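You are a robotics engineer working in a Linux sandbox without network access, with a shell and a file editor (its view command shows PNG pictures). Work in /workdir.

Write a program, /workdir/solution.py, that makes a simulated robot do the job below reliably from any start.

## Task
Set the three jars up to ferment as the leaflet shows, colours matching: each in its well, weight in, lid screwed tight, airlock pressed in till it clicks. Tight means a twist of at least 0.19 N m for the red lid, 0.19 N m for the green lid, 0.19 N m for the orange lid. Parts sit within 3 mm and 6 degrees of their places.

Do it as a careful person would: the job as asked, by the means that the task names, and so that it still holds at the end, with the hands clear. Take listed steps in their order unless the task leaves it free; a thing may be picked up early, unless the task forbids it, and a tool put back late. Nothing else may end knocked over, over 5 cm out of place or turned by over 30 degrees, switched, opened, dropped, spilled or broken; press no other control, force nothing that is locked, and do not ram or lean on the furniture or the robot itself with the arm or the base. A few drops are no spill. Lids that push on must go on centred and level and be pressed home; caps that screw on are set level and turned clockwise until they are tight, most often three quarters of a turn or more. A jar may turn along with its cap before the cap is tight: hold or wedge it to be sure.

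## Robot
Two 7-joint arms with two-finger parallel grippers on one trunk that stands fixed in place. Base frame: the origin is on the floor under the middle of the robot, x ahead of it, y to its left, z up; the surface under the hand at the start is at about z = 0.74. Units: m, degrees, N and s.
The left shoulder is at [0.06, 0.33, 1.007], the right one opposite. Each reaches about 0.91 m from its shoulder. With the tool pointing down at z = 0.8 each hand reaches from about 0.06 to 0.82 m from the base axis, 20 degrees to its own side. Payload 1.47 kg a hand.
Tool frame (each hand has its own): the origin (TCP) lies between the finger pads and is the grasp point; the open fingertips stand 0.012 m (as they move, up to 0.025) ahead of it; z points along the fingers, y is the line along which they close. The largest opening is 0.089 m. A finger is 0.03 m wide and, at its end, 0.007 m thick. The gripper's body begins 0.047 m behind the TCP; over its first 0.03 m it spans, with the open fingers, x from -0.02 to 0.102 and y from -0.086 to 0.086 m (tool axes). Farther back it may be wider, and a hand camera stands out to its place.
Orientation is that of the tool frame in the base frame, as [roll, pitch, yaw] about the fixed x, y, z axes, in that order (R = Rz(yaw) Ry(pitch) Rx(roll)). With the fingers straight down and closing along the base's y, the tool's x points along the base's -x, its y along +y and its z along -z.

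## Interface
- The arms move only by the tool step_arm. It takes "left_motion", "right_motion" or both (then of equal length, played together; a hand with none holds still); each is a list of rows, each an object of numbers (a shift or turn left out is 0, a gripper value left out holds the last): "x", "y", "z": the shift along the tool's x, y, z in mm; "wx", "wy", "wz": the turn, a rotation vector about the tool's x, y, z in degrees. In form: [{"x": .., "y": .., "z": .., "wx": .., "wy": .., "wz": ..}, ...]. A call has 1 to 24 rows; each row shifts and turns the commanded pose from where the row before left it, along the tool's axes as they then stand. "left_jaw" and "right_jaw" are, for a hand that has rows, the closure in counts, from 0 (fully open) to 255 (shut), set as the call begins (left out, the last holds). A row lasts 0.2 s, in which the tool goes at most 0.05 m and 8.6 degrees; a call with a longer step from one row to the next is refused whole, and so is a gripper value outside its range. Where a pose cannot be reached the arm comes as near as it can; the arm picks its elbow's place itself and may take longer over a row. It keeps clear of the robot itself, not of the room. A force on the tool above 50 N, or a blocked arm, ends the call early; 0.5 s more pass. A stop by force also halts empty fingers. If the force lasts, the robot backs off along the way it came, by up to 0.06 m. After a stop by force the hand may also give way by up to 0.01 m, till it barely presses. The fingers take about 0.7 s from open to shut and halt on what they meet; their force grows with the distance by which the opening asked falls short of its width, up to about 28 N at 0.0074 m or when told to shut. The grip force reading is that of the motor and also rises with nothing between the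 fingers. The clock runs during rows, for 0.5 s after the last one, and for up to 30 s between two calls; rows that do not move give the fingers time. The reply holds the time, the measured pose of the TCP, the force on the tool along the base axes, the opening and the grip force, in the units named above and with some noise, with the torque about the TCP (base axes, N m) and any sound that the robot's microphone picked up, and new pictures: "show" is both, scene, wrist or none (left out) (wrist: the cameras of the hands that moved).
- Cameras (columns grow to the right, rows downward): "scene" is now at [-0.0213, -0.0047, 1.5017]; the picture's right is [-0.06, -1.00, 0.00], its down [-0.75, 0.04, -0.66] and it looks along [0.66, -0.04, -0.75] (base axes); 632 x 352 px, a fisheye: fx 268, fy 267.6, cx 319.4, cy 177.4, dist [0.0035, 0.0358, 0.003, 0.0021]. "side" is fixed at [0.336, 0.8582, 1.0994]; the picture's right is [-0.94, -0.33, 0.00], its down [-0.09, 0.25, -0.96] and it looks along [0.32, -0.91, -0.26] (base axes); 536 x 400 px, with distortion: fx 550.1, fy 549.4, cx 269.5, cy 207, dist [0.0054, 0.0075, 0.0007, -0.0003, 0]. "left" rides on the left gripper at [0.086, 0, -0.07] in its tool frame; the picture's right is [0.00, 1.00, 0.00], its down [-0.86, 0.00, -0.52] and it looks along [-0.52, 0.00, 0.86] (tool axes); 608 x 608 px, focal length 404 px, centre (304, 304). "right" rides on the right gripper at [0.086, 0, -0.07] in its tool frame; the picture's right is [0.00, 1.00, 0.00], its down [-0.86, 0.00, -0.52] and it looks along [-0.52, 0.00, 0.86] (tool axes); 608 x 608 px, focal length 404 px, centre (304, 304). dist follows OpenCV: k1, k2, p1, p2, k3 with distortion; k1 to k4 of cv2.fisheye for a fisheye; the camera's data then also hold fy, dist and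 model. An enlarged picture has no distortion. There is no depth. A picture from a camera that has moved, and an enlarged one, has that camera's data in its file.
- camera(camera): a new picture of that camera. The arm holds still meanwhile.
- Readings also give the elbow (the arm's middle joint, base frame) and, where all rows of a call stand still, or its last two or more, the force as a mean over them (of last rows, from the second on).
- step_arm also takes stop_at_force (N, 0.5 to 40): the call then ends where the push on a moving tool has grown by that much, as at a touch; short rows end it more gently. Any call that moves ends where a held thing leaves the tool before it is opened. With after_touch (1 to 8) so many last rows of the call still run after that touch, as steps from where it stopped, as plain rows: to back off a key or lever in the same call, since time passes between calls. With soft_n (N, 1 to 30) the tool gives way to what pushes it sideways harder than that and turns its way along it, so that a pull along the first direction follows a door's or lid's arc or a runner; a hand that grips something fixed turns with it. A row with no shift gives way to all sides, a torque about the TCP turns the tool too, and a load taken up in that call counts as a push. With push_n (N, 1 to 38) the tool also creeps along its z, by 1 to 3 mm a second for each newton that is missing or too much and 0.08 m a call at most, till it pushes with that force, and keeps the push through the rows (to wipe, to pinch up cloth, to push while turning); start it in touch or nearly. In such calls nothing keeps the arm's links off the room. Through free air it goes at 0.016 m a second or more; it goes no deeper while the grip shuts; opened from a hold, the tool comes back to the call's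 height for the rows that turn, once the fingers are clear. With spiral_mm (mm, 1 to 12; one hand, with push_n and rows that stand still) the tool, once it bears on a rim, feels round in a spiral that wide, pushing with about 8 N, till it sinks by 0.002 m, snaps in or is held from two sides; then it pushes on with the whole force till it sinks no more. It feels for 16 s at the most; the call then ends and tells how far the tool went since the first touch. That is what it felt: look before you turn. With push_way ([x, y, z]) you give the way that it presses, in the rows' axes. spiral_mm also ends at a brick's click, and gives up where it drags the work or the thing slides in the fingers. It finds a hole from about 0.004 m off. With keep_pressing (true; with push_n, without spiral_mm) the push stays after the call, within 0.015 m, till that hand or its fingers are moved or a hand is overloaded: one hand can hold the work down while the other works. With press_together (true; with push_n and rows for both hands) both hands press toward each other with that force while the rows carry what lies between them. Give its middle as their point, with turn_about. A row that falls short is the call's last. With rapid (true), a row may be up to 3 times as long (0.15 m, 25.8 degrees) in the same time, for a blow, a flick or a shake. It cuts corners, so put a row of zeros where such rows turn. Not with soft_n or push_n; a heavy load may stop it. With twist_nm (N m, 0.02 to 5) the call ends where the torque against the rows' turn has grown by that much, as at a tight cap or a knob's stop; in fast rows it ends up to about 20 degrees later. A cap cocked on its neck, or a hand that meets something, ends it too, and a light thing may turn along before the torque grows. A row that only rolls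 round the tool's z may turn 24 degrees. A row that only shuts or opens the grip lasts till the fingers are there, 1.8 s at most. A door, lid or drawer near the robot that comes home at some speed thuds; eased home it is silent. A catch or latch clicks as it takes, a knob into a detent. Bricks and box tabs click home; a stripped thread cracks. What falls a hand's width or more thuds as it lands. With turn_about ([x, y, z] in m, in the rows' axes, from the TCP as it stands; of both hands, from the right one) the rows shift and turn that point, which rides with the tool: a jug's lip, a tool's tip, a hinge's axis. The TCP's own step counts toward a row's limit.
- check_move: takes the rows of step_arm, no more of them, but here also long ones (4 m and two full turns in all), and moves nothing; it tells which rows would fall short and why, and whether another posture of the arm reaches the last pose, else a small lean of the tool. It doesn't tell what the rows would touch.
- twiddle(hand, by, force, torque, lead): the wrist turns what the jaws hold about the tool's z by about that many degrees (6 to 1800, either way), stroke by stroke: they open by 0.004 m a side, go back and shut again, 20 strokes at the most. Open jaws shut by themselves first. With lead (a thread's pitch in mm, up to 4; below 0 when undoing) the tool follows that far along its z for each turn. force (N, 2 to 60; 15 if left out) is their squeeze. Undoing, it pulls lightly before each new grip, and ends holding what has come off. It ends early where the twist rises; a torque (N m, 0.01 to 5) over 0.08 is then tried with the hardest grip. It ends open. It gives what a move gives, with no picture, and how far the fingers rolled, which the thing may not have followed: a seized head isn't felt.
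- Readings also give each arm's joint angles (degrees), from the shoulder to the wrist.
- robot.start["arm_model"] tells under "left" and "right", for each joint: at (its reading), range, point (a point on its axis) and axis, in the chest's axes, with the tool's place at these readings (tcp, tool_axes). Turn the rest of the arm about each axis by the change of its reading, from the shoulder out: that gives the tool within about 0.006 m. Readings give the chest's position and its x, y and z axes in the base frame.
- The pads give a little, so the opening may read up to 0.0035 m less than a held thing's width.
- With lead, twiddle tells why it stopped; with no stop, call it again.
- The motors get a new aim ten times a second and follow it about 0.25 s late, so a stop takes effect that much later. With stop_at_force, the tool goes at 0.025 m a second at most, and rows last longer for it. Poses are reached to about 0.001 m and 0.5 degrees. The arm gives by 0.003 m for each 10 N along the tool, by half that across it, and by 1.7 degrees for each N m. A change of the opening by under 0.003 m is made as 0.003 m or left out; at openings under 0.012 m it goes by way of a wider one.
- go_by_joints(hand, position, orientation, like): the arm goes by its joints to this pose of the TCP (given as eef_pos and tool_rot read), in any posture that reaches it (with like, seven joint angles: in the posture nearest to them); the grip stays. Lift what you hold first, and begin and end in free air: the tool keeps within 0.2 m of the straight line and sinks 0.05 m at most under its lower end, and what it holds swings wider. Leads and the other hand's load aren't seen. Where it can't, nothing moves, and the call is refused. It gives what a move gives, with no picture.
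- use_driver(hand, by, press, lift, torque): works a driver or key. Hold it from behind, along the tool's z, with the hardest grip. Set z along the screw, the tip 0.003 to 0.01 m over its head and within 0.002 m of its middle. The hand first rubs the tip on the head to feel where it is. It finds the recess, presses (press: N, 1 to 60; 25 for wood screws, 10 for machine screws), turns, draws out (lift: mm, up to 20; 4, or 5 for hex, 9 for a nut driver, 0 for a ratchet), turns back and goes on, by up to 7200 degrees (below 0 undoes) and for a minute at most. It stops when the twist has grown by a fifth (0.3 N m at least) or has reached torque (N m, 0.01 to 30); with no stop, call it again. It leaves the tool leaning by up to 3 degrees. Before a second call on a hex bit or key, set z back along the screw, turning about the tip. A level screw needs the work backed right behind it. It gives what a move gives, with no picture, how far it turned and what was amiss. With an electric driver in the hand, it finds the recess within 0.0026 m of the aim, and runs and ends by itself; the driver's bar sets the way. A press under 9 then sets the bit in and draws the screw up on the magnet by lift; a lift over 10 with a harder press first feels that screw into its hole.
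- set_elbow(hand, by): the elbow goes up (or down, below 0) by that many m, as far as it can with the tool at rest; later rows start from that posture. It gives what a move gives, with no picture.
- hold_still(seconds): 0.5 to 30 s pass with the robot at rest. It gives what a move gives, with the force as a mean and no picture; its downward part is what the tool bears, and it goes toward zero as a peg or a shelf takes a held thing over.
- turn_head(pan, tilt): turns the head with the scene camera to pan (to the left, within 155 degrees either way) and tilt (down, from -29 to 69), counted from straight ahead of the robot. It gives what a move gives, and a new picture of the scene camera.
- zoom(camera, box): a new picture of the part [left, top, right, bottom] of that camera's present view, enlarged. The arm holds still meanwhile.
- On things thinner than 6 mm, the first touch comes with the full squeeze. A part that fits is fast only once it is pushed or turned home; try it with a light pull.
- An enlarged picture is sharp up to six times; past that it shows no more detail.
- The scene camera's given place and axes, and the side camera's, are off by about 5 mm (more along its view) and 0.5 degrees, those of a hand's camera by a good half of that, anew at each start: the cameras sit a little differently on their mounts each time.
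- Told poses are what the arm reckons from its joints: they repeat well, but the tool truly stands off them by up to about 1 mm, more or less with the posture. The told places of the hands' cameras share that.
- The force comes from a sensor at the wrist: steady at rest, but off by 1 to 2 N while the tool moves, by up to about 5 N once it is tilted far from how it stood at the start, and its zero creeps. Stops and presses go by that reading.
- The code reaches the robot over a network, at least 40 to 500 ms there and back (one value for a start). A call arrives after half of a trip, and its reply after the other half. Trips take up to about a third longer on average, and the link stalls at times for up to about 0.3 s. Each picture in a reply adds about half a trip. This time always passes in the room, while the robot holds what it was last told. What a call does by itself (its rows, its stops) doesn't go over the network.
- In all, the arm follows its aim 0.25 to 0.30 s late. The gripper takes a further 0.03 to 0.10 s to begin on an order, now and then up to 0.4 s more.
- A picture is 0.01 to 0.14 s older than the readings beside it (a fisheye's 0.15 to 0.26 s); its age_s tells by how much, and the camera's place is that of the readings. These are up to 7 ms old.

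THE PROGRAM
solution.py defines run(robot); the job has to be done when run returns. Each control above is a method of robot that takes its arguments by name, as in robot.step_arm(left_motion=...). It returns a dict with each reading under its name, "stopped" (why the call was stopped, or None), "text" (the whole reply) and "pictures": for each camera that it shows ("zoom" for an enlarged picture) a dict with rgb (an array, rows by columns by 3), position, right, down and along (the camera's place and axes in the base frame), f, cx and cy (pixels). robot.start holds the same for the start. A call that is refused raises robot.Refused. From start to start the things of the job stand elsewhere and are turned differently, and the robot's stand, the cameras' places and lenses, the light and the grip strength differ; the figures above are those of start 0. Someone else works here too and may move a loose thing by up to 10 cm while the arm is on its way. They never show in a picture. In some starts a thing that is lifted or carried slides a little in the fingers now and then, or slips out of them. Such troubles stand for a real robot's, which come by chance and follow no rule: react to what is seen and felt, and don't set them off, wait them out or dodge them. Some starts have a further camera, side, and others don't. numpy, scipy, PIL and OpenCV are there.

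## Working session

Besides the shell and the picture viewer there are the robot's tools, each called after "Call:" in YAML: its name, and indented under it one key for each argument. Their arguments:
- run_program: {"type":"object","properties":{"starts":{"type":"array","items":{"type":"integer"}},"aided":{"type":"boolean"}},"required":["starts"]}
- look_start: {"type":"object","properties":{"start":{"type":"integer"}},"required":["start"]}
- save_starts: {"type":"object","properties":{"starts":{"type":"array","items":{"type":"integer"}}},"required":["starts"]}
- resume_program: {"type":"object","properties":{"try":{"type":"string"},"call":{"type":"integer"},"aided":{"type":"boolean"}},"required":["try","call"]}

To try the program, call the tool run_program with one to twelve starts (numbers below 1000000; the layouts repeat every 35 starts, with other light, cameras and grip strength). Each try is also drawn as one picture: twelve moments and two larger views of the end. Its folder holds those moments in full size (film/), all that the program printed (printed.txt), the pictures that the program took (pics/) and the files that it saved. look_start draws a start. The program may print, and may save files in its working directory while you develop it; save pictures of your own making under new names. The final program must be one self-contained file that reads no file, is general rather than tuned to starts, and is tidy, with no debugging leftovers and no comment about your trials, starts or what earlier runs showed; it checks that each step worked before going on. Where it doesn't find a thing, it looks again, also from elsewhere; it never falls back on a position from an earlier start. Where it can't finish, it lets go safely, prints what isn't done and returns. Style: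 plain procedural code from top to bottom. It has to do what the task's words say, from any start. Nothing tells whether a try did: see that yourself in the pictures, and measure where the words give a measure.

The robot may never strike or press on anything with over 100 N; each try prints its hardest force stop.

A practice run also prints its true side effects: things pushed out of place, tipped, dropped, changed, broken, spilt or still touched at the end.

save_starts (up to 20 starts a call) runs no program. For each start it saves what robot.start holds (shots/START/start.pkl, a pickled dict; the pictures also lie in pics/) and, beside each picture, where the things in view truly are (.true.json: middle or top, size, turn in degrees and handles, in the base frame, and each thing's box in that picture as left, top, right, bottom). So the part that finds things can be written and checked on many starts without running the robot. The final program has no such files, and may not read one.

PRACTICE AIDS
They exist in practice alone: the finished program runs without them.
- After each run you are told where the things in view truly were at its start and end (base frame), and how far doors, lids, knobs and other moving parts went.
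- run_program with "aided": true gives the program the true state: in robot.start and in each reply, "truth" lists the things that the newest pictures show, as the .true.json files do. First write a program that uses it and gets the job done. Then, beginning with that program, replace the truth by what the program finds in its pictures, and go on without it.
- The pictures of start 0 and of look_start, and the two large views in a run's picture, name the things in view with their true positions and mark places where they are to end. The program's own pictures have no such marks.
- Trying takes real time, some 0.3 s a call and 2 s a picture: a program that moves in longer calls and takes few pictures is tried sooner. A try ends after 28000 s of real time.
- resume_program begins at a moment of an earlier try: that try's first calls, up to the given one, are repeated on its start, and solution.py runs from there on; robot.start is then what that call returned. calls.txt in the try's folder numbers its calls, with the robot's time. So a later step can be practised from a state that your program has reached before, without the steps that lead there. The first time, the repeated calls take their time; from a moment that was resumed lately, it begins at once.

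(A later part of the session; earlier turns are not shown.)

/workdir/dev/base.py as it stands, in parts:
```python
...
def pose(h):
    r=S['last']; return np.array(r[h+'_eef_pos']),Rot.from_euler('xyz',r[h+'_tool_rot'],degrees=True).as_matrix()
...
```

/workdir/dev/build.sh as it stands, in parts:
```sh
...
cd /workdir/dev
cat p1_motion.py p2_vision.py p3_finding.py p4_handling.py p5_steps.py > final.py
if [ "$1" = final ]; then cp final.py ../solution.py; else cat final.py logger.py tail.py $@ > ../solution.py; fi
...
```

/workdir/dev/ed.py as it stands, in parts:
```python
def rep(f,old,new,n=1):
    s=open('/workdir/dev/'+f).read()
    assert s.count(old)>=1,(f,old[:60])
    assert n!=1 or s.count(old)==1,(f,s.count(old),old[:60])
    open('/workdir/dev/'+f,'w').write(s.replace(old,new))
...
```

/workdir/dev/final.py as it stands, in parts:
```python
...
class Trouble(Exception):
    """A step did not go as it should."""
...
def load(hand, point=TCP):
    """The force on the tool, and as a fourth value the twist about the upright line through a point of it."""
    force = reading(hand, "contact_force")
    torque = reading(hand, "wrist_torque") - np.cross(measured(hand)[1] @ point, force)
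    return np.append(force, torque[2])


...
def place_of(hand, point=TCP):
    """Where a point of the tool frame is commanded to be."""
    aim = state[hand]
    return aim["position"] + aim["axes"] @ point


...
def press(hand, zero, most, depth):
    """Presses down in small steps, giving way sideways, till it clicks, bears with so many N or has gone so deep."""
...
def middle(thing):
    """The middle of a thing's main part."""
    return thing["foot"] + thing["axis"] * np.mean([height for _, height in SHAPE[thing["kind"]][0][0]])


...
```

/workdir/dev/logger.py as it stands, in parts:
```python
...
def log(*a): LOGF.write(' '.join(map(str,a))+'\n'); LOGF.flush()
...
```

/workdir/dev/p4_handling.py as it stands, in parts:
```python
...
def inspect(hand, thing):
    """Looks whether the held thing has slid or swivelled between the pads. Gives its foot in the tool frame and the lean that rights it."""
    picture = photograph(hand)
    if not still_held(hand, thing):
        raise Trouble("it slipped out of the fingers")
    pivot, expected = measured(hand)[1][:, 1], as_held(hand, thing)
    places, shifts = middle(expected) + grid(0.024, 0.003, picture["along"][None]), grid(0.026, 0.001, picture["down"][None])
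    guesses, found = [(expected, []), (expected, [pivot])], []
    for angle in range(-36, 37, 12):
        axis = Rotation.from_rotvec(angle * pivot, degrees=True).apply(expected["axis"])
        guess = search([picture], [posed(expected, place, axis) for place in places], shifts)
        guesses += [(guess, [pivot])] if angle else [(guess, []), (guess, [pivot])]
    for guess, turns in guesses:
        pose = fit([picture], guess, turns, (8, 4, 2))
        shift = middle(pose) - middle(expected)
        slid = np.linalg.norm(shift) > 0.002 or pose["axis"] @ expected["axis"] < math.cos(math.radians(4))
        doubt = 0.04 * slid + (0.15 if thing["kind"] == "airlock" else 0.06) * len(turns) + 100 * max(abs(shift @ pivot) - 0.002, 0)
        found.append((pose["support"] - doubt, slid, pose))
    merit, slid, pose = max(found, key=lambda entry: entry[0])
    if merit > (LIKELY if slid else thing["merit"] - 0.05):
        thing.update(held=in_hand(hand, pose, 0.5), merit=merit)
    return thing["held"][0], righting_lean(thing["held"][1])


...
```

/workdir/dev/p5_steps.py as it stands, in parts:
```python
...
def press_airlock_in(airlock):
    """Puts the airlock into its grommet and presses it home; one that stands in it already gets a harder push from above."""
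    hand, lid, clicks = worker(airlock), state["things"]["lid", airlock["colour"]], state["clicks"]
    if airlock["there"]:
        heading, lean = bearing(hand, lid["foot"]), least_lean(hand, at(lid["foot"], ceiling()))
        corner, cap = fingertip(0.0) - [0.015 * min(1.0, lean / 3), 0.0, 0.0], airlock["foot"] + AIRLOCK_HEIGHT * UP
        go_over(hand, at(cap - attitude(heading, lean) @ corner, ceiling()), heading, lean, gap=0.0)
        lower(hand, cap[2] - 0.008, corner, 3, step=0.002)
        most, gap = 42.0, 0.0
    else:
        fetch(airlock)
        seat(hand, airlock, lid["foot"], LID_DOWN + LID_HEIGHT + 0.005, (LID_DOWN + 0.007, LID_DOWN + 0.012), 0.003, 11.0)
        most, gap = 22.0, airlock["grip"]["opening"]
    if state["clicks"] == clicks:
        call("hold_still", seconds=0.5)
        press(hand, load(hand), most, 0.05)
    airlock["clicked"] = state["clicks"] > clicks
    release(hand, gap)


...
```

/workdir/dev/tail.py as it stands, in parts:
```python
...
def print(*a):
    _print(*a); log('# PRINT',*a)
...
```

```bash
cd /workdir/dev; python3 - <<'E'
import pickle,numpy as np,collections
I=pickle.load(open('insp.pkl','rb'))
for kind in ('jar','weight','lid','airlock'):
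    S=[i for i in I if i['kind']==kind and i['tilt0']<3]
    print(kind,len(S),sorted(collections.Counter(int(i['v'][8]) for i in S).items()))
for i in I:
    if i['kind']=='airlock' and (i['v'][8]>3 or i['tilt0']>3): print(i['run'],i['n'],i['colour'],i['tilt0'],i['k'],i['v'])
E
sed -n 680,740p /workdir/runs/041_start183/log.txt | cut -c1-170
```

```text
jar 439 [(0, 424), (1, 13), (15, 1), (16, 1)]
weight 492 [(0, 440), (1, 47), (14, 1), (15, 2), (16, 2)]
lid 480 [(0, 436), (1, 29), (2, 5), (3, 6), (4, 4)]
airlock 307 [(0, 140), (1, 165), (2, 1), (4, 1)]
026_start49 606 green 88.0 0 [-46.3, 0.1, 36.7, 67.8, 0.77, 1.2, -0.1, -1.0, 89.0]
026_start49 610 green 88.0 1 [-46.3, 0.1, 33.6, 71.1, 1.0, 1.5, 1.4, 2.4, 3.0]
026_start77 565 green 88.0 0 [-46.4, -0.0, 36.8, 68.0, 0.77, -0.7, 0.1, -0.2, 88.0]
026_start77 569 green 88.0 1 [-45.6, 0.1, 39.8, 68.0, 0.99, 2.7, 0.9, 0.6, 2.0]
026_start77 580 green 88.0 2 [-45.5, 0.0, 40.3, 68.0, 1.0, 2.3, 1.1, 0.0, 2.0]
027_start12 750 orange 80.1 0 [-56.4, 0.3, 23.0, 79.8, 0.91, -0.5, 1.0, -1.8, 81.0]
027_start12 755 orange 80.1 1 [-54.9, -0.3, 24.3, 79.8, 0.99, 2.9, 0.6, 1.6, 1.0]
027_start35 558 green 88.0 0 [-56.3, -0.1, 16.7, 87.9, 1.0, -0.7, -0.4, -0.1, 88.0]
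027_start35 564 green 88.0 1 [-55.1, -0.4, 17.1, 87.9, 1.0, 1.6, 0.7, 2.0, 1.0]
027_start35 626 orange 88.0 0 [-53.7, -0.2, 13.7, 87.9, 1.0, 1.0, -0.2, -0.0, 88.0]
027_start35 630 orange 88.0 1 [-52.4, -0.4, 14.9, 87.9, 1.0, 1.5, 0.8, 2.3, 0.0]
027_start48 574 green 87.0 0 [-49.6, -0.3, 22.5, 79.3, 0.99, 1.0, 0.2, 0.1, 88.0]
027_start48 579 green 87.0 1 [-48.3, -0.3, 23.4, 79.3, 0.99, 1.5, 0.1, 1.5, 2.0]
027_start49 629 orange 90.3 0 [-48.3, 0.1, 34.1, 70.3, 0.86, 1.3, 1.2, 1.4, 88.0]
027_start49 634 orange 90.3 1 [-46.3, 0.5, 34.3, 70.3, 1.0, 0.4, 1.6, 2.3, 2.0]
027_start50 575 green 88.0 0 [-44.9, -0.1, 37.1, 68.0, 0.97, 0.4, -0.1, -0.5, 88.0]
027_start50 580 green 88.0 1 [-44.0, -0.1, 37.4, 68.0, 0.97, 1.7, 0.4, 1.4, 1.0]
027_start53 589 green 88.0 0 [-45.9, -0.3, 35.8, 67.9, 0.73, 0.4, -1.2, -0.2, 88.0]
027_start53 594 green 88.0 1 [-44.7, -0.3, 35.8, 67.9, 0.92, 1.9, 0.6, 0.9, 1.0]
031_start72 483 red 88.1 0 [-39.7, -0.2, 46.4, 58.0, 0.7, -1.1, -0.6, 0.0, 88.0]
031_start72 488 red 88.1 1 [-38.3, -0.0, 47.4, 58.0, 0.84, 0.9, 0.3, 0.6, 0.0]
031_start74 552 red 89.0 0 [-41.8, 0.0, 46.0, 59.0, 0.68, -1.0, 0.1, 0.5, 88.0]
031_start74 558 red 89.0 1 [-41.0, 0.0, 49.0, 59.0, 0.88, 0.9, 0.4, 1.9, 1.0]
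031_start74 634 green 88.0 0 [-61.1, -0.0, 56.7, 58.0, 0.77, 1.9, -0.5, -0.5, 88.0]
031_start74 653 green 88.0 0 [-37.1, -0.2, 41.3, 58.0, 0.79, 0.3, 0.5, -0.5, 88.0]
031_start74 658 green 88.0 1 [-35.9, 0.0, 41.9, 58.0, 0.91, 0.3, 0.7, 0.5, 0.0]
031_start76 557 red 88.0 0 [10.9, 0.2, 58.1, -28.1, 0.68, 1.6, -0.2, -4.9, 88.0]
031_start76 577 red 88.0 0 [11.0, 0.3, 58.6, -28.0, 0.69, 1.5, 0.1, -4.7, 89.0]
031_start76 597 red 88.0 0 [13.3, -0.0, 55.1, -27.8, 0.62, -0.7, 0.5, 0.1, 89.0]
031_start76 617 red 88.0 0 [13.6, 0.0, 54.8, -27.9, 0.74, -0.7, 0.3, -0.2, 89.0]
031_start76 640 red 88.0 0 [10.3, 0.1, 58.8, -27.8, 0.68, 0.1, 0.0, -6.5, 89.0]
031_start76 660 red 88.0 0 [11.1, 0.4, 58.8, -28.2, 0.69, 1.2, 0.0, -5.8, 89.0]
031_start76 680 red 88.0 0 [10.3, 0.4, 57.8, -28.0, 0.7, -0.1, -0.2, -5.3, 89.0]
031_start76 700 red 88.0 0 [10.1, 0.2, 57.9, -27.7, 0.69, -0.0, -0.7, -6.1, 89.0]
031_start76 724 red 88.0 0 [11.0, 0.3, 58.3, -27.9, 0.69, 0.6, 0.2, -5.4, 89.0]
031_start76 743 red 88.0 0 [9.5, -0.1, 58.6, -27.9, 0.67, -0.2, 0.4, -5.6, 88.0]
031_start76 764 red 88.0 0 [12.1, 0.4, 59.0, -28.0, 0.7, 1.0, -0.5, -4.3, 89.0]
031_start76 784 red 88.0 0 [9.6, 0.2, 57.5, -28.0, 0.62, 0.4, -0.1, -5.8, 89.0]
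031_start76 808 red 88.0 0 [9.6, 0.3, 58.0, -27.9, 0.68, -0.3, 0.2, -5.9, 89.0]
031_start76 829 red 88.0 0 [11.1, 0.4, 58.2, -27.9, 0.71, -0.2, 0.1, -4.1, 89.0]
031_start76 849 red 88.0 0 [8.7, 0.4, 58.0, -28.0, 0.7, -0.3, -0.2, -6.1, 89.0]
031_start76 869 red 88.0 0 [10.2, 0.3, 57.6, -27.9, 0.63, 0.1, -0.2, -4.6, 88.0]
031_start76 893 red 88.0 0 [15.3, 0.1, 56.2, -27.8, 0.69, -0.0, 0.2, -0.8, 88.0]
031_start76 912 red 88.0 0 [13.8, 0.2, 56.1, -31.4, 0.73, 0.9, -0.2, -3.0, 89.0]
031_start76 931 red 88.0 0 [9.5, 0.4, 57.1, -27.7, 0.71, -0.5, -0.1, -5.8, 89.0]
031_start76 951 red 88.0 0 [13.7, -0.0, 55.0, -27.8, 0.67, -0.5, -0.5, -0.3, 90.0]
031_start76 974 red 88.0 0 [9.7, 0.3, 58.8, -27.8, 0.68, 0.3, -0.6, -5.7, 89.0]
031_start76 994 red 88.0 0 [12.2, 0.6, 58.9, -28.1, 0.7, 1.3, -0.3, -4.7, 89.0]
031_start76 1014 red 88.0 0 [13.7, -0.0, 54.4, -27.8, 0.66, -0.5, 0.2, 0.1, 89.0]
031_start76 1033 red 88.0 0 [7.9, 0.1, 59.2, -28.0, 0.61, -0.1, 0.3, -8.0, 89.0]
031_start76 1057 red 88.0 0 [13.7, -0.0, 55.0, -27.9, 0.64, -0.4, -0.3, 0.2, 88.0]
031_start76 1076 red 88.0 0 [11.2, 0.2, 58.5, -28.0, 0.68, 0.9, 0.3, -4.1, 88.0]
031_start76 1096 red 88.0 0 [14.9, 0.0, 55.6, -28.1, 0.69, -1.0, -1.0, -0.9, 88.0]
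031_start76 1115 red 88.0 0 [10.5, 0.5, 58.6, -27.9, 0.71, 1.4, -0.6, -5.3, 88.0]
031_start80 550 green 88.0 0 [8.4, 40.1, 10.6, -62.4, 0.4, -2.1, 1.9, 0.3, 89.0]
031_start80 568 green 87.9 0 [-37.6, -0.2, 41.7, 57.9, 0.93, 0.1, 0.2, -0.6, 88.0]
031_start80 573 green 87.9 1 [-37.1, -0.2, 41.6, 57.9, 0.89, 0.7, 0.2, 0.8, 0.0]
031_start81 561 red 84.9 0 [-66.6, 0.9, -8.8, 124.9, 0.7, 0.7, -1.5, -15.4, 89.0]
031_start81 583 red 88.0 0 [-37.5, -0.3, 42.8, 58.0, 0.88, -0.1, 0.8, 0.1, 88.0]
031_start81 587 red 88.0 1 [-36.2, 0.1, 42.8, 58.0, 0.89, 0.7, 0.5, 1.6, 0.0]
031_start86 522 green 86.1 0 [-36.7, -0.4, 46.6, 56.0, 0.81, 0.5, -0.9, -1.4, 88.0]
034_start105 594 orange 92.6 0 [-75.5, 0.0, -29.2, 122.8, 0.26, 0.8, -9.1, 2.9, 88.0]
034_start105 613 orange 102.5 0 [-37.2, 0.2, 40.2, 60.7, 0.89, 0.4, -0.1, 1.3, 88.0]
034_start105 619 orange 102.5 1 [-35.4, -0.6, 39.7, 60.7, 0.86, -0.8, -0.7, 1.1, 14.0]
034_start105 629 orange 102.5 2 [-35.6, 0.1, 40.0, 60.7, 0.89, -1.2, 0.1, 1.5, 2.0]
034_start110 487 red 88.4 0 [-79.0, 0.1, -23.8, 118.4, 0.67, 0.4, 0.0, -0.6, 88.0]
034_start110 508 red 87.8 0 [-39.5, -0.2, 44.2, 58.1, 0.81, -0.0, 1.6, 0.3, 88.0]
034_start110 513 red 87.8 1 [-37.6, -0.4, 44.2, 58.1, 0.9, 0.5, 2.1, 1.1, 0.0]
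034_start124 454 red 88.0 0 [-38.4, 0.2, 46.5, 57.9, 0.88, 0.4, 0.1, 0.7, 88.0]
034_start124 459 red 88.0 1 [-36.6, 0.4, 47.2, 57.9, 0.93, 0.9, 0.6, 0.7, 1.0]
034_start124 599 orange 82.9 0 [59.2, 0.0, 2.2, -103.0, 0.37, -0.0, 0.4, -1.2, 81.0]
034_start124 617 orange 88.2 0 [-39.7, 0.5, 44.1, 58.4, 0.77, -0.3, -0.7, 1.3, 88.0]
034_start124 622 orange 88.2 1 [-37.9, 0.3, 45.3, 58.4, 0.9, 0.8, -0.5, 1.3, 1.0]
034_start71 521 red 83.6 0 [50.6, 0.2, 28.8, -73.6, 0.5, -0.8, -3.6, 5.0, 76.0]
034_start71 539 red 88.0 0 [-39.0, 0.4, 43.8, 57.9, 0.83, -0.0, -0.3, -0.4, 89.0]
034_start71 544 red 88.0 1 [-37.7, 0.4, 44.1, 57.9, 0.89, 2.1, -0.6, 1.2, 1.0]
034_start76 561 orange 78.6 0 [-57.8, -0.0, -5.6, 108.8, 0.73, 0.2, 0.5, -0.5, 80.0]
034_start76 579 orange 89.5 0 [-38.8, 0.1, 40.6, 59.5, 0.82, -0.1, 0.9, 1.2, 88.0]
034_start76 584 orange 89.5 1 [-37.2, -0.2, 41.9, 59.5, 0.91, 0.2, -0.2, 1.6, 0.0]
034_start86 475 red 88.0 0 [-5.9, 41.5, 10.5, 41.1, 0.37, -0.3, 0.2, 0.1, 89.0]
034_start86 495 red 88.0 0 [-37.7, -0.6, 42.8, 58.1, 0.7, -0.7, -0.6, -0.3, 88.0]
034_start86 500 red 88.0 1 [-36.7, -0.5, 42.8, 58.1, 0.87, 1.0, 1.5, 1.5, 1.0]
039_start117 359 red 88.0 0 [-0.3, -41.6, 8.5, 14.2, 0.44, 0.2, 0.2, -0.4, 88.0]
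039_start117 377 red 87.3 0 [-38.1, -0.1, 44.5, 57.2, 0.69, 0.9, 0.4, -1.2, 88.0]
039_start117 382 red 87.3 1 [-36.3, -0.1, 44.1, 57.2, 0.86, 0.9, 0.2, 1.1, 1.0]
041_start183 625 orange 88.0 0 [-73.4, 0.0, -38.0, 127.9, 0.46, 0.7, 0.8, -0.6, 88.0]
041_start183 645 orange 88.0 0 [-37.4, -0.2, 41.1, 58.0, 0.76, -0.6, 0.4, -0.5, 88.0]
041_start183 650 orange 88.0 1 [-35.9, -0.5, 41.1, 58.0, 0.9, 0.9, 0.2, 2.0, 1.0]
041_start185 505 green 0.0 1 [-32.1, -0.6, 65.1, 25.4, 0.71, -1.3, 0.3, 0.2, 4.0]
  PIC 529 right
# inspect [-74.9   0.   13.1] lean 77.9 best 0.57 err [-29.6  -9.2  15.8] true tilt 1 z 0.843
530 968.3 r 0.7067 -0.1505 0.955 | -178.8 -77.8 14.7 F 0.1 -0.8 -0.6 T 0.04 -0.06 0.12 g 0.0319 q 18 34 -3 122 -1 -55 2
531 971.0 r 0.7073 -0.1502 0.9261 | -179.4 -78.1 14.8 F -0.1 -0.7 -0.5 T 0.02 -0.05 0.1 g 0.0319 q 18 39 -3 120 0 -58 2
532 hold_still
533 973.2 r 0.7072 -0.1502 0.9239 | -179.5 -78.1 14.8 F -0.2 -0.9 -0.6 T 0.03 -0.06 0.13 g 0.0319 q 18 40 -3 120 0 -58 2
534 974.2 r 0.7072 -0.1503 0.9225 | -179.5 -78.1 14.8 F -0.1 -0.9 -0.1 T 0.01 0.01 0.13 g 0.0319 q 18 40 -3 120 0 -59 2
535 975.3 r 0.707 -0.1501 0.9199 | -179.5 -78.1 14.8 F -0.3 -0.8 -0.3 T 0.02 -0.03 0.11 g 0.0319 q 18 40 -3 120 0 -59 2
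536 976.4 r 0.7073 -0.15 0.9187 | -179.4 -78.1 14.8 F -0.1 -0.7 -0.5 T 0.02 -0.04 0.1 g 0.0319 q 18 40 -3 120 0 -59 2
537 977.5 r 0.707 -0.15 0.9164 | -179.4 -78.1 14.8 F -0.1 -0.6 -0.5 T 0.02 -0.06 0.08 g 0.0319 q 18 41 -3 120 0 -59 2
538 978.5 r 0.7072 -0.15 0.9139 | -179.4 -78.1 14.8 F -0.2 -0.7 -0.6 T 0.03 -0.07 0.11 g 0.0319 q 18 41 -3 120 0 -59 2
539 979.6 r 0.7071 -0.15 0.9118 | -179.4 -78.1 14.8 F 0.0 -0.8 -0.5 T 0.02 -0.05 0.12 g 0.0319 q 18 42 -3 120 0 -60 2
540 980.7 r 0.7073 -0.1499 0.9107 | -179.4 -78.1 14.8 F -0.1 -0.6 -0.5 T 0.02 -0.05 0.09 g 0.0319 q 18 42 -3 120 0 -60 2
541 981.8 r 0.7071 -0.15 0.9078 | -179.5 -78.1 14.8 F -0.1 -0.5 -0.7 T 0.03 -0.08 0.08 g 0.0319 q 18 42 -3 119 0 -60 2
542 982.9 r 0.707 -0.1501 0.9061 | -179.5 -78.1 14.8 F 0.0 -0.4 -0.7 T 0.02 -0.07 0.07 g 0.0319 q 18 42 -3 119 0 -60 2
543 983.9 r 0.7073 -0.1499 0.9039 | -179.4 -78.1 14.8 F 0.1 -0.8 -0.6 T 0.03 -0.05 0.11 g 0.0319 q 18 43 -3 119 0 -60 2
544 985.0 r 0.7072 -0.1501 0.9018 | -179.4 -78.2 14.8 F 0.0 -0.8 -0.6 T 0.03 -0.06 0.11 g 0.0319 q 18 43 -3 119 0 -61 2
545 986.1 r 0.7072 -0.1497 0.8998 | -179.4 -78.2 14.8 F 0.0 -0.8 -0.4 T 0.02 -0.02 0.11 g 0.0319 q 18 44 -3 119 0 -61 2
546 987.2 r 0.7069 -0.15 0.8971 | -179.5 -78.1 14.8 F -0.1 -0.6 -0.5 T 0.02 -0.04 0.09 g 0.0319 q 18 44 -3 119 0 -61 2
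547 988.2 r 0.7071 -0.1498 0.8961 | -179.5 -78.1 14.8 F 0.0 -0.7 -0.3 T 0.0 -0.01 0.11 g 0.0319 q 18 44 -3 119 0 -61 2
548 989.3 r 0.707 -0.1505 0.894 | -179.5 -78.1 14.8 F -0.1 -0.8 -0.6 T 0.02 -0.06 0.12 g 0.0319 q 18 44 -3 118 0 -61 2
549 990.5 r 0.707 -0.1503 0.893 | -179.5 -78.2 14.8 F -0.6 -0.9 1.2 T 0.04 -0.11 0.11 g 0.0319 q 18 45 -3 118 0 -62 2
550 991.6 r 0.7071 -0.1503 0.8929 | -179.5 -78.5 14.8 F -1.0 -1.1 4.2 T 0.04 -0.16 0.11 g 0.0319 q 18 45 -3 118 0 -62 2
551 992.7 r 0.7067 -0.1503 0.8927 | -179.6 -78.8 14.9 F 0.3 -0.8 5.8 T 0.05 -0.23 0.09 g 0.0319 q 18 45 -3 118 0 -63 2
552 993.7 r 0.7077 -0.1501 0.8925 | -179.5 -79.1 14.9 F -1.1 -0.9 8.3 T 0.05 -0.23 0.09 g 0.0319 q 18 46 -3 118 0 -63 2
553 994.8 r 0.7079 -0.1499 0.8921 | -179.6 -79.3 14.9 F -1.0 -1.3 10.0 T 0.07 -0.28 0.12 g 0.0319 q 18 46 -3 117 0 -63 2
554 995.9 r 0.7067 -0.1509 0.8851 | -179.5 -78.8 14.9 F -0.8 -0.7 5.1 T 0.06 -0.21 0.1 g 0.0319 q 18 47 -3 117 0 -63 2
555 997.0 r 0.7059 -0.1506 0.8842 | -179.5 -78.8 14.8 F -1.0 -0.9 5.3 T 0.06 -0.23 0.12 g 0.0319 q 18 47 -3 117 0 -63 2
556 998.0 r 0.7058 -0.1511 0.8839 | -179.5 -78.9 14.9 F -1.1 -1.3 7.7 T 0.06 -0.21 0.15 g 0.0319 q 18 47 -3 117 0 -64 2
557 999.1 r 0.7056 -0.1508 0.8839 | -179.6 -79.1 14.9 F -2.2 -1.7 10.2 T 0.03 -0.16 0.16 g 0.0319 q 18 47 -3 117 0 -64 2
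558 1000.2 r 0.7045 -0.1513 0.8839 | -179.5 -78.4 14.8 F -1.1 -0.8 2.6 T 0.03 -0.14 0.09 g 0.0319 q 18 46 -3 118 0 -63 2
# press 22.0 clicks 2 [-2.  -1.  10.8] 26 z 0.8839
559 1001.9 r 0.7051 -0.1514 0.8824 | -178.9 -77.9 14.2 F -0.2 -0.8 -0.5 T 0.03 -0.09 0.11 g 0.0548 q 18 46 -3 118 0 -62 2 heard: thud
560 1003.7 r 0.7045 -0.1517 0.9792 | -178.9 -77.8 14.2 F 0.0 -1.1 -0.6 T 0.04 -0.07 0.15 g 0.0548 q 18 30 -3 124 0 -52 2
561 1008.5 r 0.4204 -0.5999 1.0016 | -179.7 0.0 -36.9 F -0.4 -0.3 -0.1 T 0.03 -0.07 -0.01 g 0.0548 q -56 28 30 77 166 -78 -169
562 1013.4 r 0.4201 -0.6003 1.0003 | -179.7 0.0 -36.7 F 0.1 -0.4 0.4 T 0.04 0.0 -0.02 g 0.0548 q -31 -4 -5 116 0 67 0
563 1016.7 r 0.6379 -0.1696 0.9829 | 179.9 -11.9 15.6 F -0.4 -0.7 0.4 T 0.06 -0.06 -0.01 g 0.0548 q -6 17 25 97 -9 54 5
  PIC 564 right
# LOOK airlock_is_home False orange
565 1018.9 r 0.7016 -0.1522 0.9817 | -179.8 -14.8 15.5 F -0.4 -0.6 -0.1 T 0.08 -0.06 0.01 g 0.0888 q -2 29 23 82 -13 56 7
  PIC 566 right
# locate right False orange airlock [ 0.7023 -0.1518  0.8079] tilt 0.5 sc 0.70 sup 0.88 err [-122.   -56.9   93.4] true tilt 88 z 0.731
567 1023.5 r 0.4203 -0.5986 1.0 | -179.9 0.0 -36.6 F 0.1 -0.7 -0.1 T 0.1 0.0 -0.02 g 0.0888 q -33 -5 -3 117 0 67 0
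568 turn_head
569 zoom
570 zoom
571 1029.7 r 0.8058 -0.4384 0.9822 | 180.0 -19.0 -8.5 F -0.2 -0.7 0.2 T 0.1 -0.03 0.03 g 0.0888 q -13 47 10 51 -9 62 3
  PIC 572 right
# locate right False orange airlock [ 0.8062 -0.4377  0.752 ] tilt 0.0 sc 0.47 sup 0.88 err [ -17.8 -342.7   37.5] true tilt 88 z 0.731
573 1032.9 r 0.818 -0.285 0.9826 | 179.9 -20.1 3.3 F 0.0 -1.4 0.7 T 0.16 0.0 0.04 g 0.0888 q -2 48 12 50 -11 61 4
  PIC 574 right
# locate right False orange airlock [ 0.8181 -0.2831  0.752 ] tilt 0.0 sc 0.36 sup 0.88 err [  -5.9 -188.1   37.5] true tilt 88 z 0.731
575 1037.9 r 0.4209 -0.5988 0.9979 | -179.8 0.1 -37.0 F 0.1 -0.5 0.0 T 0.06 0.01 -0.01 g 0.0888 q -30 -4 -5 117 0 67 0
576 turn_head
577 zoom
578 zoom
579 turn_head
580 zoom
581 zoom
582 1047.5 r 0.8238 -0.4844 0.9797 | 180.0 -24.9 -11.4 F 0.2 -0.9 -0.2 T 0.13 0.02 0.06 g 0.0888 q -15 49 7 52 -6 54 2
  PIC 583 right
```

```bash
cd /workdir/dev; grep -n "def press" -A12 logger.py | head -30; python3 - <<'E'
import glob,re,os,collections
import numpy as np
out=[]
for d in sorted(glob.glob('/workdir/runs/0[34]*_start*')):
    f=d+'/log.txt'
    if not os.path.exists(f): continue
    L=open(f).read().split('\n')
    for k,l in enumerate(L):
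        m=re.match(r'# press (22|42)\.0 clicks (\d+) \[(.*)\] (\d+) z (\S+)',l)
        if m:
            zs=[];j=k-1;click=False;Fs=[]
            while 'hold_still' not in L[j] and j>k-60:
                p=L[j].split()
                if len(p)>6 and p[2]=='r': zs.append(float(p[5])); Fs.append(float(p[13])); click|='heard' in L[j]
                j-=1
            out.append((os.path.basename(d),m[1],int(m[4]),round((max(zs)-min(zs))*1e3,1) if zs else 0,max(Fs or [0]),click))
print(len(out))
print(collections.Counter((o[1],o[2],o[5]) for o in out).most_common())
for o in out:
    if o[2]>10 or not o[5]: print(o)
E
```

```text
169
[(('22', 13, False), 22), (('42', 14, True), 16), (('22', 14, False), 16), (('22', 12, True), 13), (('42', 13, True), 13), (('42', 26, False), 12), (('42', 16, True), 9), (('22', 12, False), 9), (('22', 13, True), 9), (('22', 11, True), 8), (('22', 14, True), 7), (('22', 10, True), 7), (('42', 15, True), 6), (('42', 17, True), 5), (('22', 15, False), 4), (('42', 12, True), 4), (('22', 9, True), 3), (('22', 11, False), 3), (('22', 7, True), 1), (('22', 26, False), 1), (('42', 18, True), 1)]
('031_start71', '22', 12, 1.7, 18.4, True)
('031_start71', '22', 13, 0.5, 22.4, False)
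('031_start71', '42', 15, 1.2, 28.6, True)
('031_start71', '22', 13, 1.3, 22.6, False)
('031_start71', '42', 14, 1.4, 27.3, True)
('031_start72', '22', 15, 2.1, 25.9, False)
('031_start72', '42', 17, 1.5, 28.1, True)
('031_start72', '22', 12, 1.5, 18.3, True)
('031_start72', '22', 14, 2.6, 22.4, False)
('031_start72', '42', 12, 1.1, 22.9, True)
('031_start73', '22', 12, 1.5, 19.1, True)
('031_start73', '22', 13, 0.6, 21.2, False)
('031_start73', '42', 16, 1.3, 30.5, True)
('031_start73', '22', 12, 1.5, 19.3, True)
('031_start74', '22', 12, 1.3, 21.2, False)
('031_start74', '42', 17, 1.3, 29.8, True)
('031_start74', '22', 11, 2.0, 20.7, False)
('031_start74', '42', 12, 0.9, 24.6, True)
('031_start79', '22', 15, 0.8, 23.6, False)
('031_start79', '42', 16, 1.1, 24.8, True)
('031_start79', '22', 13, 1.4, 20.5, True)
('031_start79', '42', 26, 48.0, 0.4, False)
('031_start79', '42', 26, 49.0, 0.7, False)
('031_start79', '42', 26, 48.5, 0.4, False)
('031_start79', '42', 26, 47.8, 0.4, False)
('031_start79', '42', 26, 49.2, 2.0, False)
('031_start79', '42', 26, 49.3, 0.1, False)
('031_start79', '42', 26, 48.1, 0.0, False)
('031_start80', '22', 14, 1.3, 25.1, True)
('031_start80', '22', 13, 1.4, 22.9, False)
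('031_start80', '42', 14, 1.2, 26.8, True)
('031_start80', '22', 13, 0.7, 23.3, False)
('031_start80', '42', 14, 1.2, 27.6, True)
('031_start81', '22', 12, 1.9, 21.6, True)
('031_start81', '22', 12, 0.6, 22.3, False)
('031_start81', '42', 14, 0.8, 28.5, True)
('031_start81', '22', 12, 0.8, 23.3, False)
('031_start81', '42', 13, 1.2, 27.5, True)
('031_start86', '22', 12, 1.6, 20.1, True)
('031_start87', '22', 11, 2.7, 15.3, True)
('031_start87', '22', 14, 0.8, 22.0, False)
('031_start87', '42', 13, 1.2, 22.8, True)
('031_start87', '42', 26, 48.7, 0.4, False)
('031_start87', '42', 26, 48.7, 1.4, False)
('031_start87', '42', 26, 47.9, 1.7, False)
('031_start87', '42', 26, 47.9, 1.4, False)
('031_start87', '42', 26, 48.0, 2.0, False)
('034_start105', '22', 13, 1.7, 20.1, True)
('034_start105', '22', 14, 0.6, 24.3, False)
('034_start105', '42', 14, 1.1, 26.0, True)
('034_start105', '22', 12, 2.0, 25.6, False)
('034_start105', '42', 13, 1.4, 26.0, True)
('034_start110', '22', 12, 1.2, 21.0, False)
('034_start110', '42', 13, 1.3, 21.8, True)
('034_start124', '22', 13, 1.4, 21.6, False)
('034_start124', '42', 15, 1.8, 24.1, True)
('034_start124', '22', 12, 0.6, 21.5, False)
('034_start124', '42', 13, 1.4, 23.8, True)
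('034_start124', '22', 12, 2.1, 23.0, True)
('034_start71', '22', 12, 0.5, 22.3, False)
('034_start71', '42', 14, 1.3, 28.8, True)
('034_start71', '22', 11, 0.4, 21.7, False)
('034_start71', '42', 13, 1.4, 27.9, True)
('034_start76', '22', 11, 1.2, 18.1, True)
('034_start76', '22', 13, 0.6, 21.3, False)
('034_start76', '42', 17, 1.1, 30.5, True)
('035_start141', '22', 14, 0.9, 22.2, False)
('035_start141', '42', 14, 1.1, 23.0, True)
('035_start141', '22', 13, 0.6, 22.8, False)
('035_start141', '42', 14, 1.5, 27.9, True)
('035_start142', '22', 13, 1.2, 18.5, True)
('035_start142', '22', 14, 1.1, 23.2, False)
('035_start142', '42', 16, 1.1, 29.1, True)
('035_start142', '22', 14, 0.7, 23.6, False)
('035_start142', '42', 12, 1.4, 22.5, True)
('035_start143', '22', 13, 0.7, 22.4, False)
('035_start143', '42', 13, 1.4, 22.8, True)
('035_start143', '22', 13, 1.4, 21.9, True)
('035_start146', '22', 14, 1.2, 23.9, False)
('035_start146', '42', 16, 1.2, 26.4, True)
('035_start146', '22', 13, 0.6, 22.1, False)
('035_start146', '42', 14, 1.2, 24.2, True)
('035_start148', '22', 14, 1.0, 20.4, False)
('035_start148', '42', 16, 1.3, 23.7, True)
('035_start148', '22', 14, 0.9, 21.1, False)
('035_start148', '42', 12, 1.3, 20.5, True)
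('035_start148', '22', 14, 0.7, 21.8, False)
('035_start148', '42', 14, 1.2, 26.2, True)
('035_start150', '22', 14, 1.0, 23.3, False)
('035_start150', '42', 14, 1.3, 23.8, True)
('035_start150', '22', 13, 0.8, 23.0, False)
('035_start150', '42', 17, 1.0, 32.3, True)
('035_start150', '22', 14, 1.5, 23.6, True)
('035_start151', '22', 13, 1.0, 23.5, False)
('035_start151', '42', 13, 1.2, 25.7, True)
('035_start151', '22', 12, 0.5, 23.6, False)
('035_start151', '42', 14, 1.3, 28.8, True)
('035_start159', '22', 15, 1.0, 23.7, False)
('035_start159', '42', 16, 1.3, 26.5, True)
('035_start159', '22', 14, 1.8, 22.9, True)
('035_start159', '22', 12, 1.2, 21.6, True)
('035_start87', '22', 11, 1.2, 16.1, True)
('035_start87', '22', 14, 0.8, 21.8, False)
('035_start87', '42', 13, 1.4, 22.6, True)
('035_start87', '22', 13, 0.5, 21.7, False)
('035_start87', '42', 15, 1.2, 28.7, True)
('039_start117', '22', 11, 1.1, 22.6, False)
('039_start117', '42', 13, 1.2, 26.2, True)
('041_start175', '22', 14, 1.3, 23.4, True)
('041_start175', '22', 14, 1.4, 23.3, True)
('041_start175', '22', 13, 0.4, 22.9, False)
('041_start175', '42', 14, 1.4, 28.0, True)
('041_start176', '22', 13, 0.9, 22.1, False)
('041_start176', '42', 16, 1.3, 28.4, True)
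('041_start176', '22', 13, 1.3, 23.7, False)
('041_start176', '42', 15, 1.2, 29.1, True)
('041_start176', '22', 12, 0.8, 23.7, False)
('041_start176', '42', 13, 1.4, 25.8, True)
('041_start177', '22', 14, 2.4, 21.5, True)
('041_start177', '22', 13, 1.4, 21.3, True)
('041_start178', '22', 13, 0.7, 22.2, False)
('041_start178', '42', 17, 1.3, 28.7, True)
('041_start178', '22', 11, 1.2, 18.8, True)
('041_start178', '22', 11, 1.3, 16.8, True)
('041_start179', '22', 14, 1.7, 21.4, True)
('041_start179', '22', 12, 1.5, 18.0, True)
('041_start179', '22', 12, 1.6, 19.3, True)
('041_start180', '22', 13, 1.5, 20.1, True)
('041_start180', '22', 13, 0.5, 22.6, False)
('041_start180', '42', 16, 1.3, 30.5, True)
('041_start180', '22', 13, 0.8, 24.7, False)
('041_start180', '42', 14, 1.4, 27.9, True)
('041_start181', '22', 13, 1.4, 21.0, True)
('041_start181', '22', 13, 0.5, 22.4, False)
('041_start181', '42', 14, 1.5, 26.5, True)
('041_start182', '22', 13, 0.4, 21.9, False)
('041_start182', '42', 13, 1.3, 23.4, True)
('041_start182', '22', 11, 1.5, 17.3, True)
('041_start182', '22', 13, 1.7, 21.6, True)
('041_start183', '22', 11, 1.2, 17.6, True)
('041_start183', '22', 14, 0.6, 22.6, False)
('041_start183', '42', 13, 1.3, 23.3, True)
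('041_start183', '22', 26, 40.0, 10.2, False)
('041_start183', '22', 13, 2.1, 25.6, False)
('041_start183', '42', 15, 1.3, 30.2, True)
('041_start184', '22', 14, 1.1, 23.1, False)
('041_start184', '42', 16, 1.2, 25.4, True)
('041_start184', '22', 14, 0.7, 24.3, False)
('041_start184', '42', 15, 1.2, 27.5, True)
('041_start184', '22', 12, 1.4, 20.6, True)
('041_start185', '22', 15, 0.9, 22.5, False)
('041_start185', '42', 18, 1.2, 28.7, True)
('041_start185', '22', 13, 1.3, 21.0, True)
('041_start185', '22', 12, 1.3, 19.7, True)
('041_start186', '22', 14, 0.6, 23.4, False)
('041_start186', '42', 14, 1.2, 24.3, True)
('041_start186', '22', 12, 2.6, 18.8, True)
('041_start186', '22', 11, 1.3, 18.2, True)
```

```bash
cd /workdir/dev; cat ed.py; python3 - <<'E'
from ed import rep
rep('p4_handling.py','''        shift = middle(pose) - middle(expected)
        slid = np.linalg.norm(shift) > 0.002 or pose["axis"] @ expected["axis"] < math.cos(math.radians(4))
        doubt = 0.04 * slid + (0.15 if thing["kind"] == "airlock" else 0.06) * len(turns) + 100 * max(abs(shift @ pivot) - 0.002, 0)
        found.append((pose["support"] - doubt, slid, pose))
''','''        shift, swivel = middle(pose) - middle(expected), math.degrees(math.acos(min(1.0, pose["axis"] @ expected["axis"])))
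        slid = np.linalg.norm(shift) > 0.002 or swivel > 4
        if swivel < most:
            found.append((pose["support"] - 0.04 * slid - doubt * len(turns) - 100 * max(abs(shift @ pivot) - 0.002, 0), slid, pose))
''')
rep('p4_handling.py','''    guesses, found = [(expected, []), (expected, [pivot])], []
''','''    # A round outline looks the same when tilted as far the other way, and an airlock shows little else than its cap.
    most, doubt = (20, 0.15) if thing["kind"] == "airlock" else (45, 0.06)
    guesses, found = [(expected, []), (expected, [pivot])], []
''')
rep('p5_steps.py','''        press(hand, load(hand), most, 0.05)
''','''        height = place_of(hand)[2]
        press(hand, load(hand), most, 0.05)
        if place_of(hand)[2] < height - 0.02:
            raise Trouble("it is not in its grommet")
''')
E
cat t37.py t38.py; python3 t38.py 041 035 | tail -60; python3 t37.py 041 035 | tail -30
```

```text
def rep(f,old,new,n=1):
    s=open('/workdir/dev/'+f).read()
    assert s.count(old)>=1,(f,old[:60])
    assert n!=1 or s.count(old)==1,(f,s.count(old),old[:60])
    open('/workdir/dev/'+f,'w').write(s.replace(old,new))
def repdef(f,name,new):
    import re
    s=open('/workdir/dev/'+f).read()
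    i=s.index(f'def {name}('); m=re.search(r'\n\n\n(?=\S)',s[i:]); j=i+m.start() if m else len(s.rstrip('\n'))
    open('/workdir/dev/'+f,'w').write(s[:i]+new.strip('\n')+s[j:])
import sys,pickle,glob,re,numpy as np,os
JN={'red':'beet jar','green':'bean jar','orange':'carrot jar'}
rows=[]
for d in sorted(glob.glob('/workdir/runs/0*_start*')):
    if not os.path.exists(d+'/pics.pkl') or os.path.basename(d)[:3] not in sys.argv[1:]: continue
    P={p['n']:p for p in pickle.load(open(d+'/pics.pkl','rb'))}
    def off(n,c):
        T=P[n]['truth']; j=[t for t in T if t['name']==JN[c]]
        if not j: return None
        j=j[0]; w=[w for w in T if 'weight' in w['name'] and np.hypot(*(np.array(w['centre'])-j['centre'])[:2])<0.012]
        return w and ((np.array(w[0]['centre'])-j['centre'])[:2]*1e3,j['yaw'],w[0]['yaw'])
    n=None; first={}; calls=[]
    for l in open(d+'/log.txt'):
        if l.startswith('  PIC'): n=int(l.split()[1])
        m=re.match(r'(\d+) \S+ r (\S+) (\S+) (\S+) \| .* F (\S+) (\S+) (\S+) T \S+ \S+ \S+ g (\S+)',l)
        if m: calls.append([float(v) for v in m.groups()])
        m=re.match(r'# LOOK lid_is_tight (\w+) (\w+)',l)
        if m and m[1]=='False': first[m[2]]=n; calls=[]
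        if m and m[1]=='True':
            c=m[2]; a,b=off(first[c],c),off(n,c)
            if not a or not b: continue
            t=np.radians(b[1]-a[1]); dr=b[0]-np.array([[np.cos(t),-np.sin(t)],[np.sin(t),np.cos(t)]])@a[0]
            C=np.array(calls); k=[i for i in range(len(C)-1) if abs(C[i,7]-0.06)<0.002 and C[i+1,7]>0.07 and C[i,3]>0.85]
            F=C[k,4:7]-C[np.array(k)+1,4:7]; mv=(C[np.array(k)+1,1:4]-C[k,1:4])*1e3
            rows.append((np.hypot(*dr),os.path.basename(d),c,b[1]-a[1],(b[2]-b[1])-(a[2]-a[1]),F[:,2].round(1).tolist(),np.hypot(F[:,0],F[:,1]).max(),np.hypot(*a[0]),np.hypot(*b[0])))
rows.sort(reverse=True)
for r in rows[:12]+rows[-8:]: print('%.1f'%r[0],*r[1:6],'lat %.1f'%r[6],'%.1f->%.1f'%r[7:])
D=np.array([r[0] for r in rows]); print(len(D),'rms/axis',np.sqrt((D**2).mean()/2))
for name,v in (('minFz',[min(r[5]) for r in rows]),('last',[r[5][-1] for r in rows]),('lat',[r[6] for r in rows]),('n',[len(r[5]) for r in rows]),('dyaw',[abs(r[3]) for r in rows])): print(name,np.corrcoef(D,v)[0,1].round(2),np.percentile(v,[10,50,90]).round(1))
print('before',np.sqrt(np.mean([r[7]**2 for r in rows])/2),'after',np.sqrt(np.mean([r[8]**2 for r in rows])/2))
import sys,pickle,glob,re,numpy as np,os
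np.set_printoptions(precision=2,suppress=True)
JN={'red':'beet jar','green':'bean jar','orange':'carrot jar'}
R=[]
for d in sorted(glob.glob('/workdir/runs/0*_start*')):
    if not os.path.exists(d+'/pics.pkl') or os.path.basename(d)[:3] not in sys.argv[1:]: continue
    PL=pickle.load(open(d+'/pics.pkl','rb')); P={p['n']:p for p in PL}
    def off(n,c):
        T=P[n]['truth']; j=[t for t in T if t['name']==JN[c]]
        if not j: return None
        j=j[0]; w=[w for w in T if 'weight' in w['name'] and np.hypot(*(np.array(w['centre'])-j['centre'])[:2])<0.012]
        return w and [(np.array(w[0]['centre'])-j['centre'])[:2]*1e3]
    n=None; seq={c:[] for c in JN}; marks={c:{} for c in JN}
    for l in open(d+'/log.txt'):
        if l.startswith('  PIC'): n=int(l.split()[1])
        m=re.match(r'  refind (\w+) mouth \[\s*(\S+)\s+(\S+)',l)
        if m: mouth=np.array([float(m[2]),float(m[3])])
        m=re.match(r'# LOOK weight_is_in (\w+) (\w+) weight \[\s*(\S+)\s+(\S+)',l)
        if m:
            c=m[2]; k=[q for q in PL if q['n']>n]
            if not k: continue
            est=(np.array([float(m[3]),float(m[4])])-k[0]['things']['jar',c]['foot'][:2])*1e3
            o=off(n,c); seq[c].append((est,o and o[0]))
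        m=re.match(r'# LOOK (lid_is_tight|airlock_is_home) (\w+) (\w+)',l)
        if m:
            o=off(n,m[3])
            if o: marks[m[3]].setdefault(m[1]+m[2],o[0])
    for c in JN:
        if seq[c] and seq[c][-1][1] is not None: R.append((os.path.basename(d),c,seq[c],marks[c]))
print(len(R),'looks',np.bincount([len(r[2]) for r in R]))
for c in JN:
    S=[r for r in R if r[1]==c]
    E=np.array([r[2][-1][0] for r in S]); T=np.array([r[2][-1][1] for r in S]); F=np.array([r[2][0][0] for r in S])
    print(c,'first est',F.mean(0),F.std(0),'last est',E.mean(0),E.std(0),'true',T.mean(0),T.std(0),'err',(E-T).mean(0),(E-T).std(0))
    for key in ('lid_is_tightFalse','lid_is_tightTrue','airlock_is_homeTrue'):
        M=np.array([r[3][key] for r in S if key in r[3]]); print('   ',key,len(M),M.mean(0),np.sqrt((M**2).mean()).round(2),np.sort(np.hypot(*M.T))[-5:])
print('last est',np.sort([np.hypot(*r[2][-1][0]) for r in R]))
for r in R:
    if len(r[2])>1: print(r[0],r[1],[e for e,_ in r[2]])
66 looks [ 0 48 12  6]
red first est [ 0.07 -0.13] [0.72 1.06] last est [-0.01 -0.21] [0.53 0.48] true [ 0.   -0.14] [0.6  0.62] err [-0.01 -0.07] [0.4 0.4]
    lid_is_tightFalse 22 [-0.05 -0.14] 0.6 [1. 1. 1. 1. 1.]
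    lid_is_tightTrue 22 [-0.05 -0.45] 0.78 [1.   1.   1.   1.41 2.24]
    airlock_is_homeTrue 21 [ 0.05 -0.33] 0.79 [1.41 1.41 2.   2.   2.24]
green first est [0.26 0.2 ] [0.97 0.79] last est [0.18 0.16] [0.53 0.6 ] true [0.09 0.23] [0.67 0.67] err [ 0.09 -0.07] [0.38 0.38]
    lid_is_tightFalse 22 [0.41 0.18] 0.72 [1.   1.41 1.41 2.   2.  ]
    lid_is_tightTrue 22 [ 0.18 -0.05] 0.62 [1.   1.   1.41 1.41 1.41]
    airlock_is_homeTrue 21 [0.33 0.1 ] 0.86 [1.41 1.41 2.   2.   2.  ]
orange first est [ 0.45 -0.05] [0.51 0.97] last est [ 0.35 -0.1 ] [0.48 0.55] true [ 0.41 -0.23] [0.65 0.73] err [-0.06  0.13] [0.38 0.36]
    lid_is_tightFalse 22 [0.45 0.05] 0.69 [1.   1.   1.41 1.41 2.24]
    lid_is_tightTrue 21 [ 0.1  -0.05] 0.83 [1.41 1.41 2.   2.   2.24]
    airlock_is_homeTrue 21 [ 0.14 -0.19] 0.86 [1.41 1.41 2.   2.   2.83]
last est [0.09 0.1  0.11 0.15 0.21 0.23 0.24 0.26 0.28 0.31 0.33 0.33 0.36 0.4
 0.4  0.41 0.41 0.42 0.42 0.43 0.44 0.45 0.48 0.48 0.53 0.54 0.55 0.56
 0.56 0.59 0.64 0.66 0.67 0.7  0.73 0.75 0.76 0.77 0.79 0.84 0.85 0.88
 0.9  0.9  0.94 0.94 0.96 0.98 0.99 1.   1.04 1.05 1.07 1.08 1.09 1.09
 1.13 1.13 1.15 1.16 1.2  1.24 1.25 1.32 1.5  1.62]
035_start141 orange [array([ 1.1 , -1.95]), array([ 0.25, -1.56]), array([ 0.58, -1.51])]
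035_start143 orange [array([1.37, 0.65]), array([0.03, 0.08])]
035_start146 green [array([ 2.28, -0.72]), array([-0.44,  0.32])]
035_start146 orange [array([-0.5 ,  2.02]), array([0.38, 1.78]), array([-0.02,  0.33])]
035_start148 red [array([ 1.32, -2.04]), array([0.28, 0.29])]
035_start151 green [array([1.62, 0.36]), array([-1.44, -1.01]), array([-0.24, -0.1 ])]
035_start158 green [array([-0.41,  1.79]), array([-1.72,  0.66]), array([-0.39,  0.15])]
035_start158 orange [array([-0.37, -1.67]), array([-0.09,  0.21])]
041_start176 orange [array([0.77, 1.98]), array([0.19, 1.67]), array([1.45, 0.36])]
041_start177 red [array([-1.31,  0.81]), array([-0.4 ,  0.12])]
041_start181 red [array([0.58, 2.49]), array([0.51, 2.41]), array([-1.  , -0.58])]
041_start181 green [array([0.78, 1.11]), array([-0.42,  0.34])]
041_start181 orange [array([ 1.14, -1.66]), array([-0.69, -1.12])]
041_start183 green [array([-1.99, -0.15]), array([-0.15, -0.01])]
041_start184 green [array([ 0.52, -1.39]), array([ 0.72, -0.63])]
041_start185 red [array([-1.19, -1.57]), array([ 0.1 , -0.01])]
041_start185 green [array([-1.92,  0.84]), array([0.12, 0.9 ])]
041_start186 red [array([1.26, 2.46]), array([0.07, 0.53])]
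2.2 035_start87 orange -2.0 -1.0 [1.1, 6.5, 6.5, 5.8, 6.5, 3.9, 4.5] lat 3.7 0.0->2.2
2.0 041_start183 orange -13.0 -1.0 [0.4, 8.5, 5.8, 6.8, 5.4, 3.2, 4.7] lat 3.1 1.0->1.0
1.5 035_start150 red -6.0 1.0 [0.7, 5.2, 6.1, 7.6, 5.7, 3.9, 3.1] lat 3.9 1.0->1.0
1.5 041_start177 green 2.0 0.0 [0.1, 7.1, 6.4, 6.6, 6.9, 3.3, 4.6] lat 3.0 2.0->1.4
1.5 041_start181 red -4.0 0.0 [0.5, 5.7, 5.5, 7.4, 5.6, 5.6, 3.4] lat 4.4 1.0->1.0
1.5 035_start146 red -4.0 1.0 [0.4, 5.6, 3.7, 5.7, 5.5, 4.7, 4.7] lat 3.6 1.0->1.0
1.5 041_start179 red -3.0 0.0 [0.6, 5.9, 5.5, 4.6, 5.2, 3.3, 2.3] lat 4.5 1.0->1.0
1.5 041_start178 orange -3.0 1.0 [0.0, 7.7, 6.9, 7.2, 7.0, 5.1, 4.0] lat 4.4 1.0->1.0
1.4 041_start179 green -10.0 360.0 [0.4, 6.2, 6.4, 5.6, 6.7, 4.5, 5.3] lat 3.2 1.4->0.0
1.4 035_start142 red 0.0 0.0 [0.9, 6.0, 6.1, 7.4, 5.7, 5.6, 3.5] lat 5.5 1.0->1.0
1.4 041_start182 red -1.0 0.0 [0.9, 8.0, 5.8, 5.0, 5.9, 3.5, 4.1] lat 3.0 1.0->1.0
1.4 041_start184 orange -3.0 -1.0 [0.5, 7.2, 6.3, 6.2, 4.7, 5.3, 4.4] lat 3.1 1.0->1.0
0.0 035_start148 green -2.0 1.0 [0.1, 6.6, 6.5, 4.3, 7.0, 4.6, 2.5] lat 4.3 1.0->1.0
0.0 041_start182 green -1.0 0.0 [0.4, 6.3, 6.2, 5.2, 6.5, 3.8, 4.9] lat 4.8 1.0->1.0
0.0 041_start183 green -12.0 0.0 [0.5, 5.6, 5.9, 6.5, 6.4, 3.5, 3.9] lat 2.3 0.0->0.0
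0.0 035_start87 green -2.0 1.0 [0.8, 5.4, 6.2, 4.8, 6.2, 3.6, 4.4] lat 2.7 0.0->0.0
0.0 035_start146 orange -3.0 0.0 [0.3, 9.4, 4.6, 6.7, 6.8, 5.4, 4.8] lat 4.0 0.0->0.0
0.0 035_start146 green 0.0 0.0 [0.3, 6.2, 5.8, 6.9, 7.3, 4.9, 5.1] lat 3.9 0.0->0.0
0.0 035_start143 orange -6.0 0.0 [0.4, 6.5, 6.6, 6.6, 6.1, 3.3, 6.5] lat 3.4 0.0->0.0
0.0 035_start142 orange -4.0 1.0 [0.7, 6.0, 6.3, 7.1, 7.7, 3.1, 6.2] lat 3.2 0.0->0.0
65 rms/axis 0.7207151350432223
minFz 0.16 [0.1 0.4 0.7]
last -0.22 [2.9 4.6 5.9]
lat -0.07 [2.7 3.7 4.6]
n 0.04 [7. 7. 7.]
dyaw 0.07 [ 1.  4. 10.]
before 0.6793662204867564 after 0.7493587001820036
```

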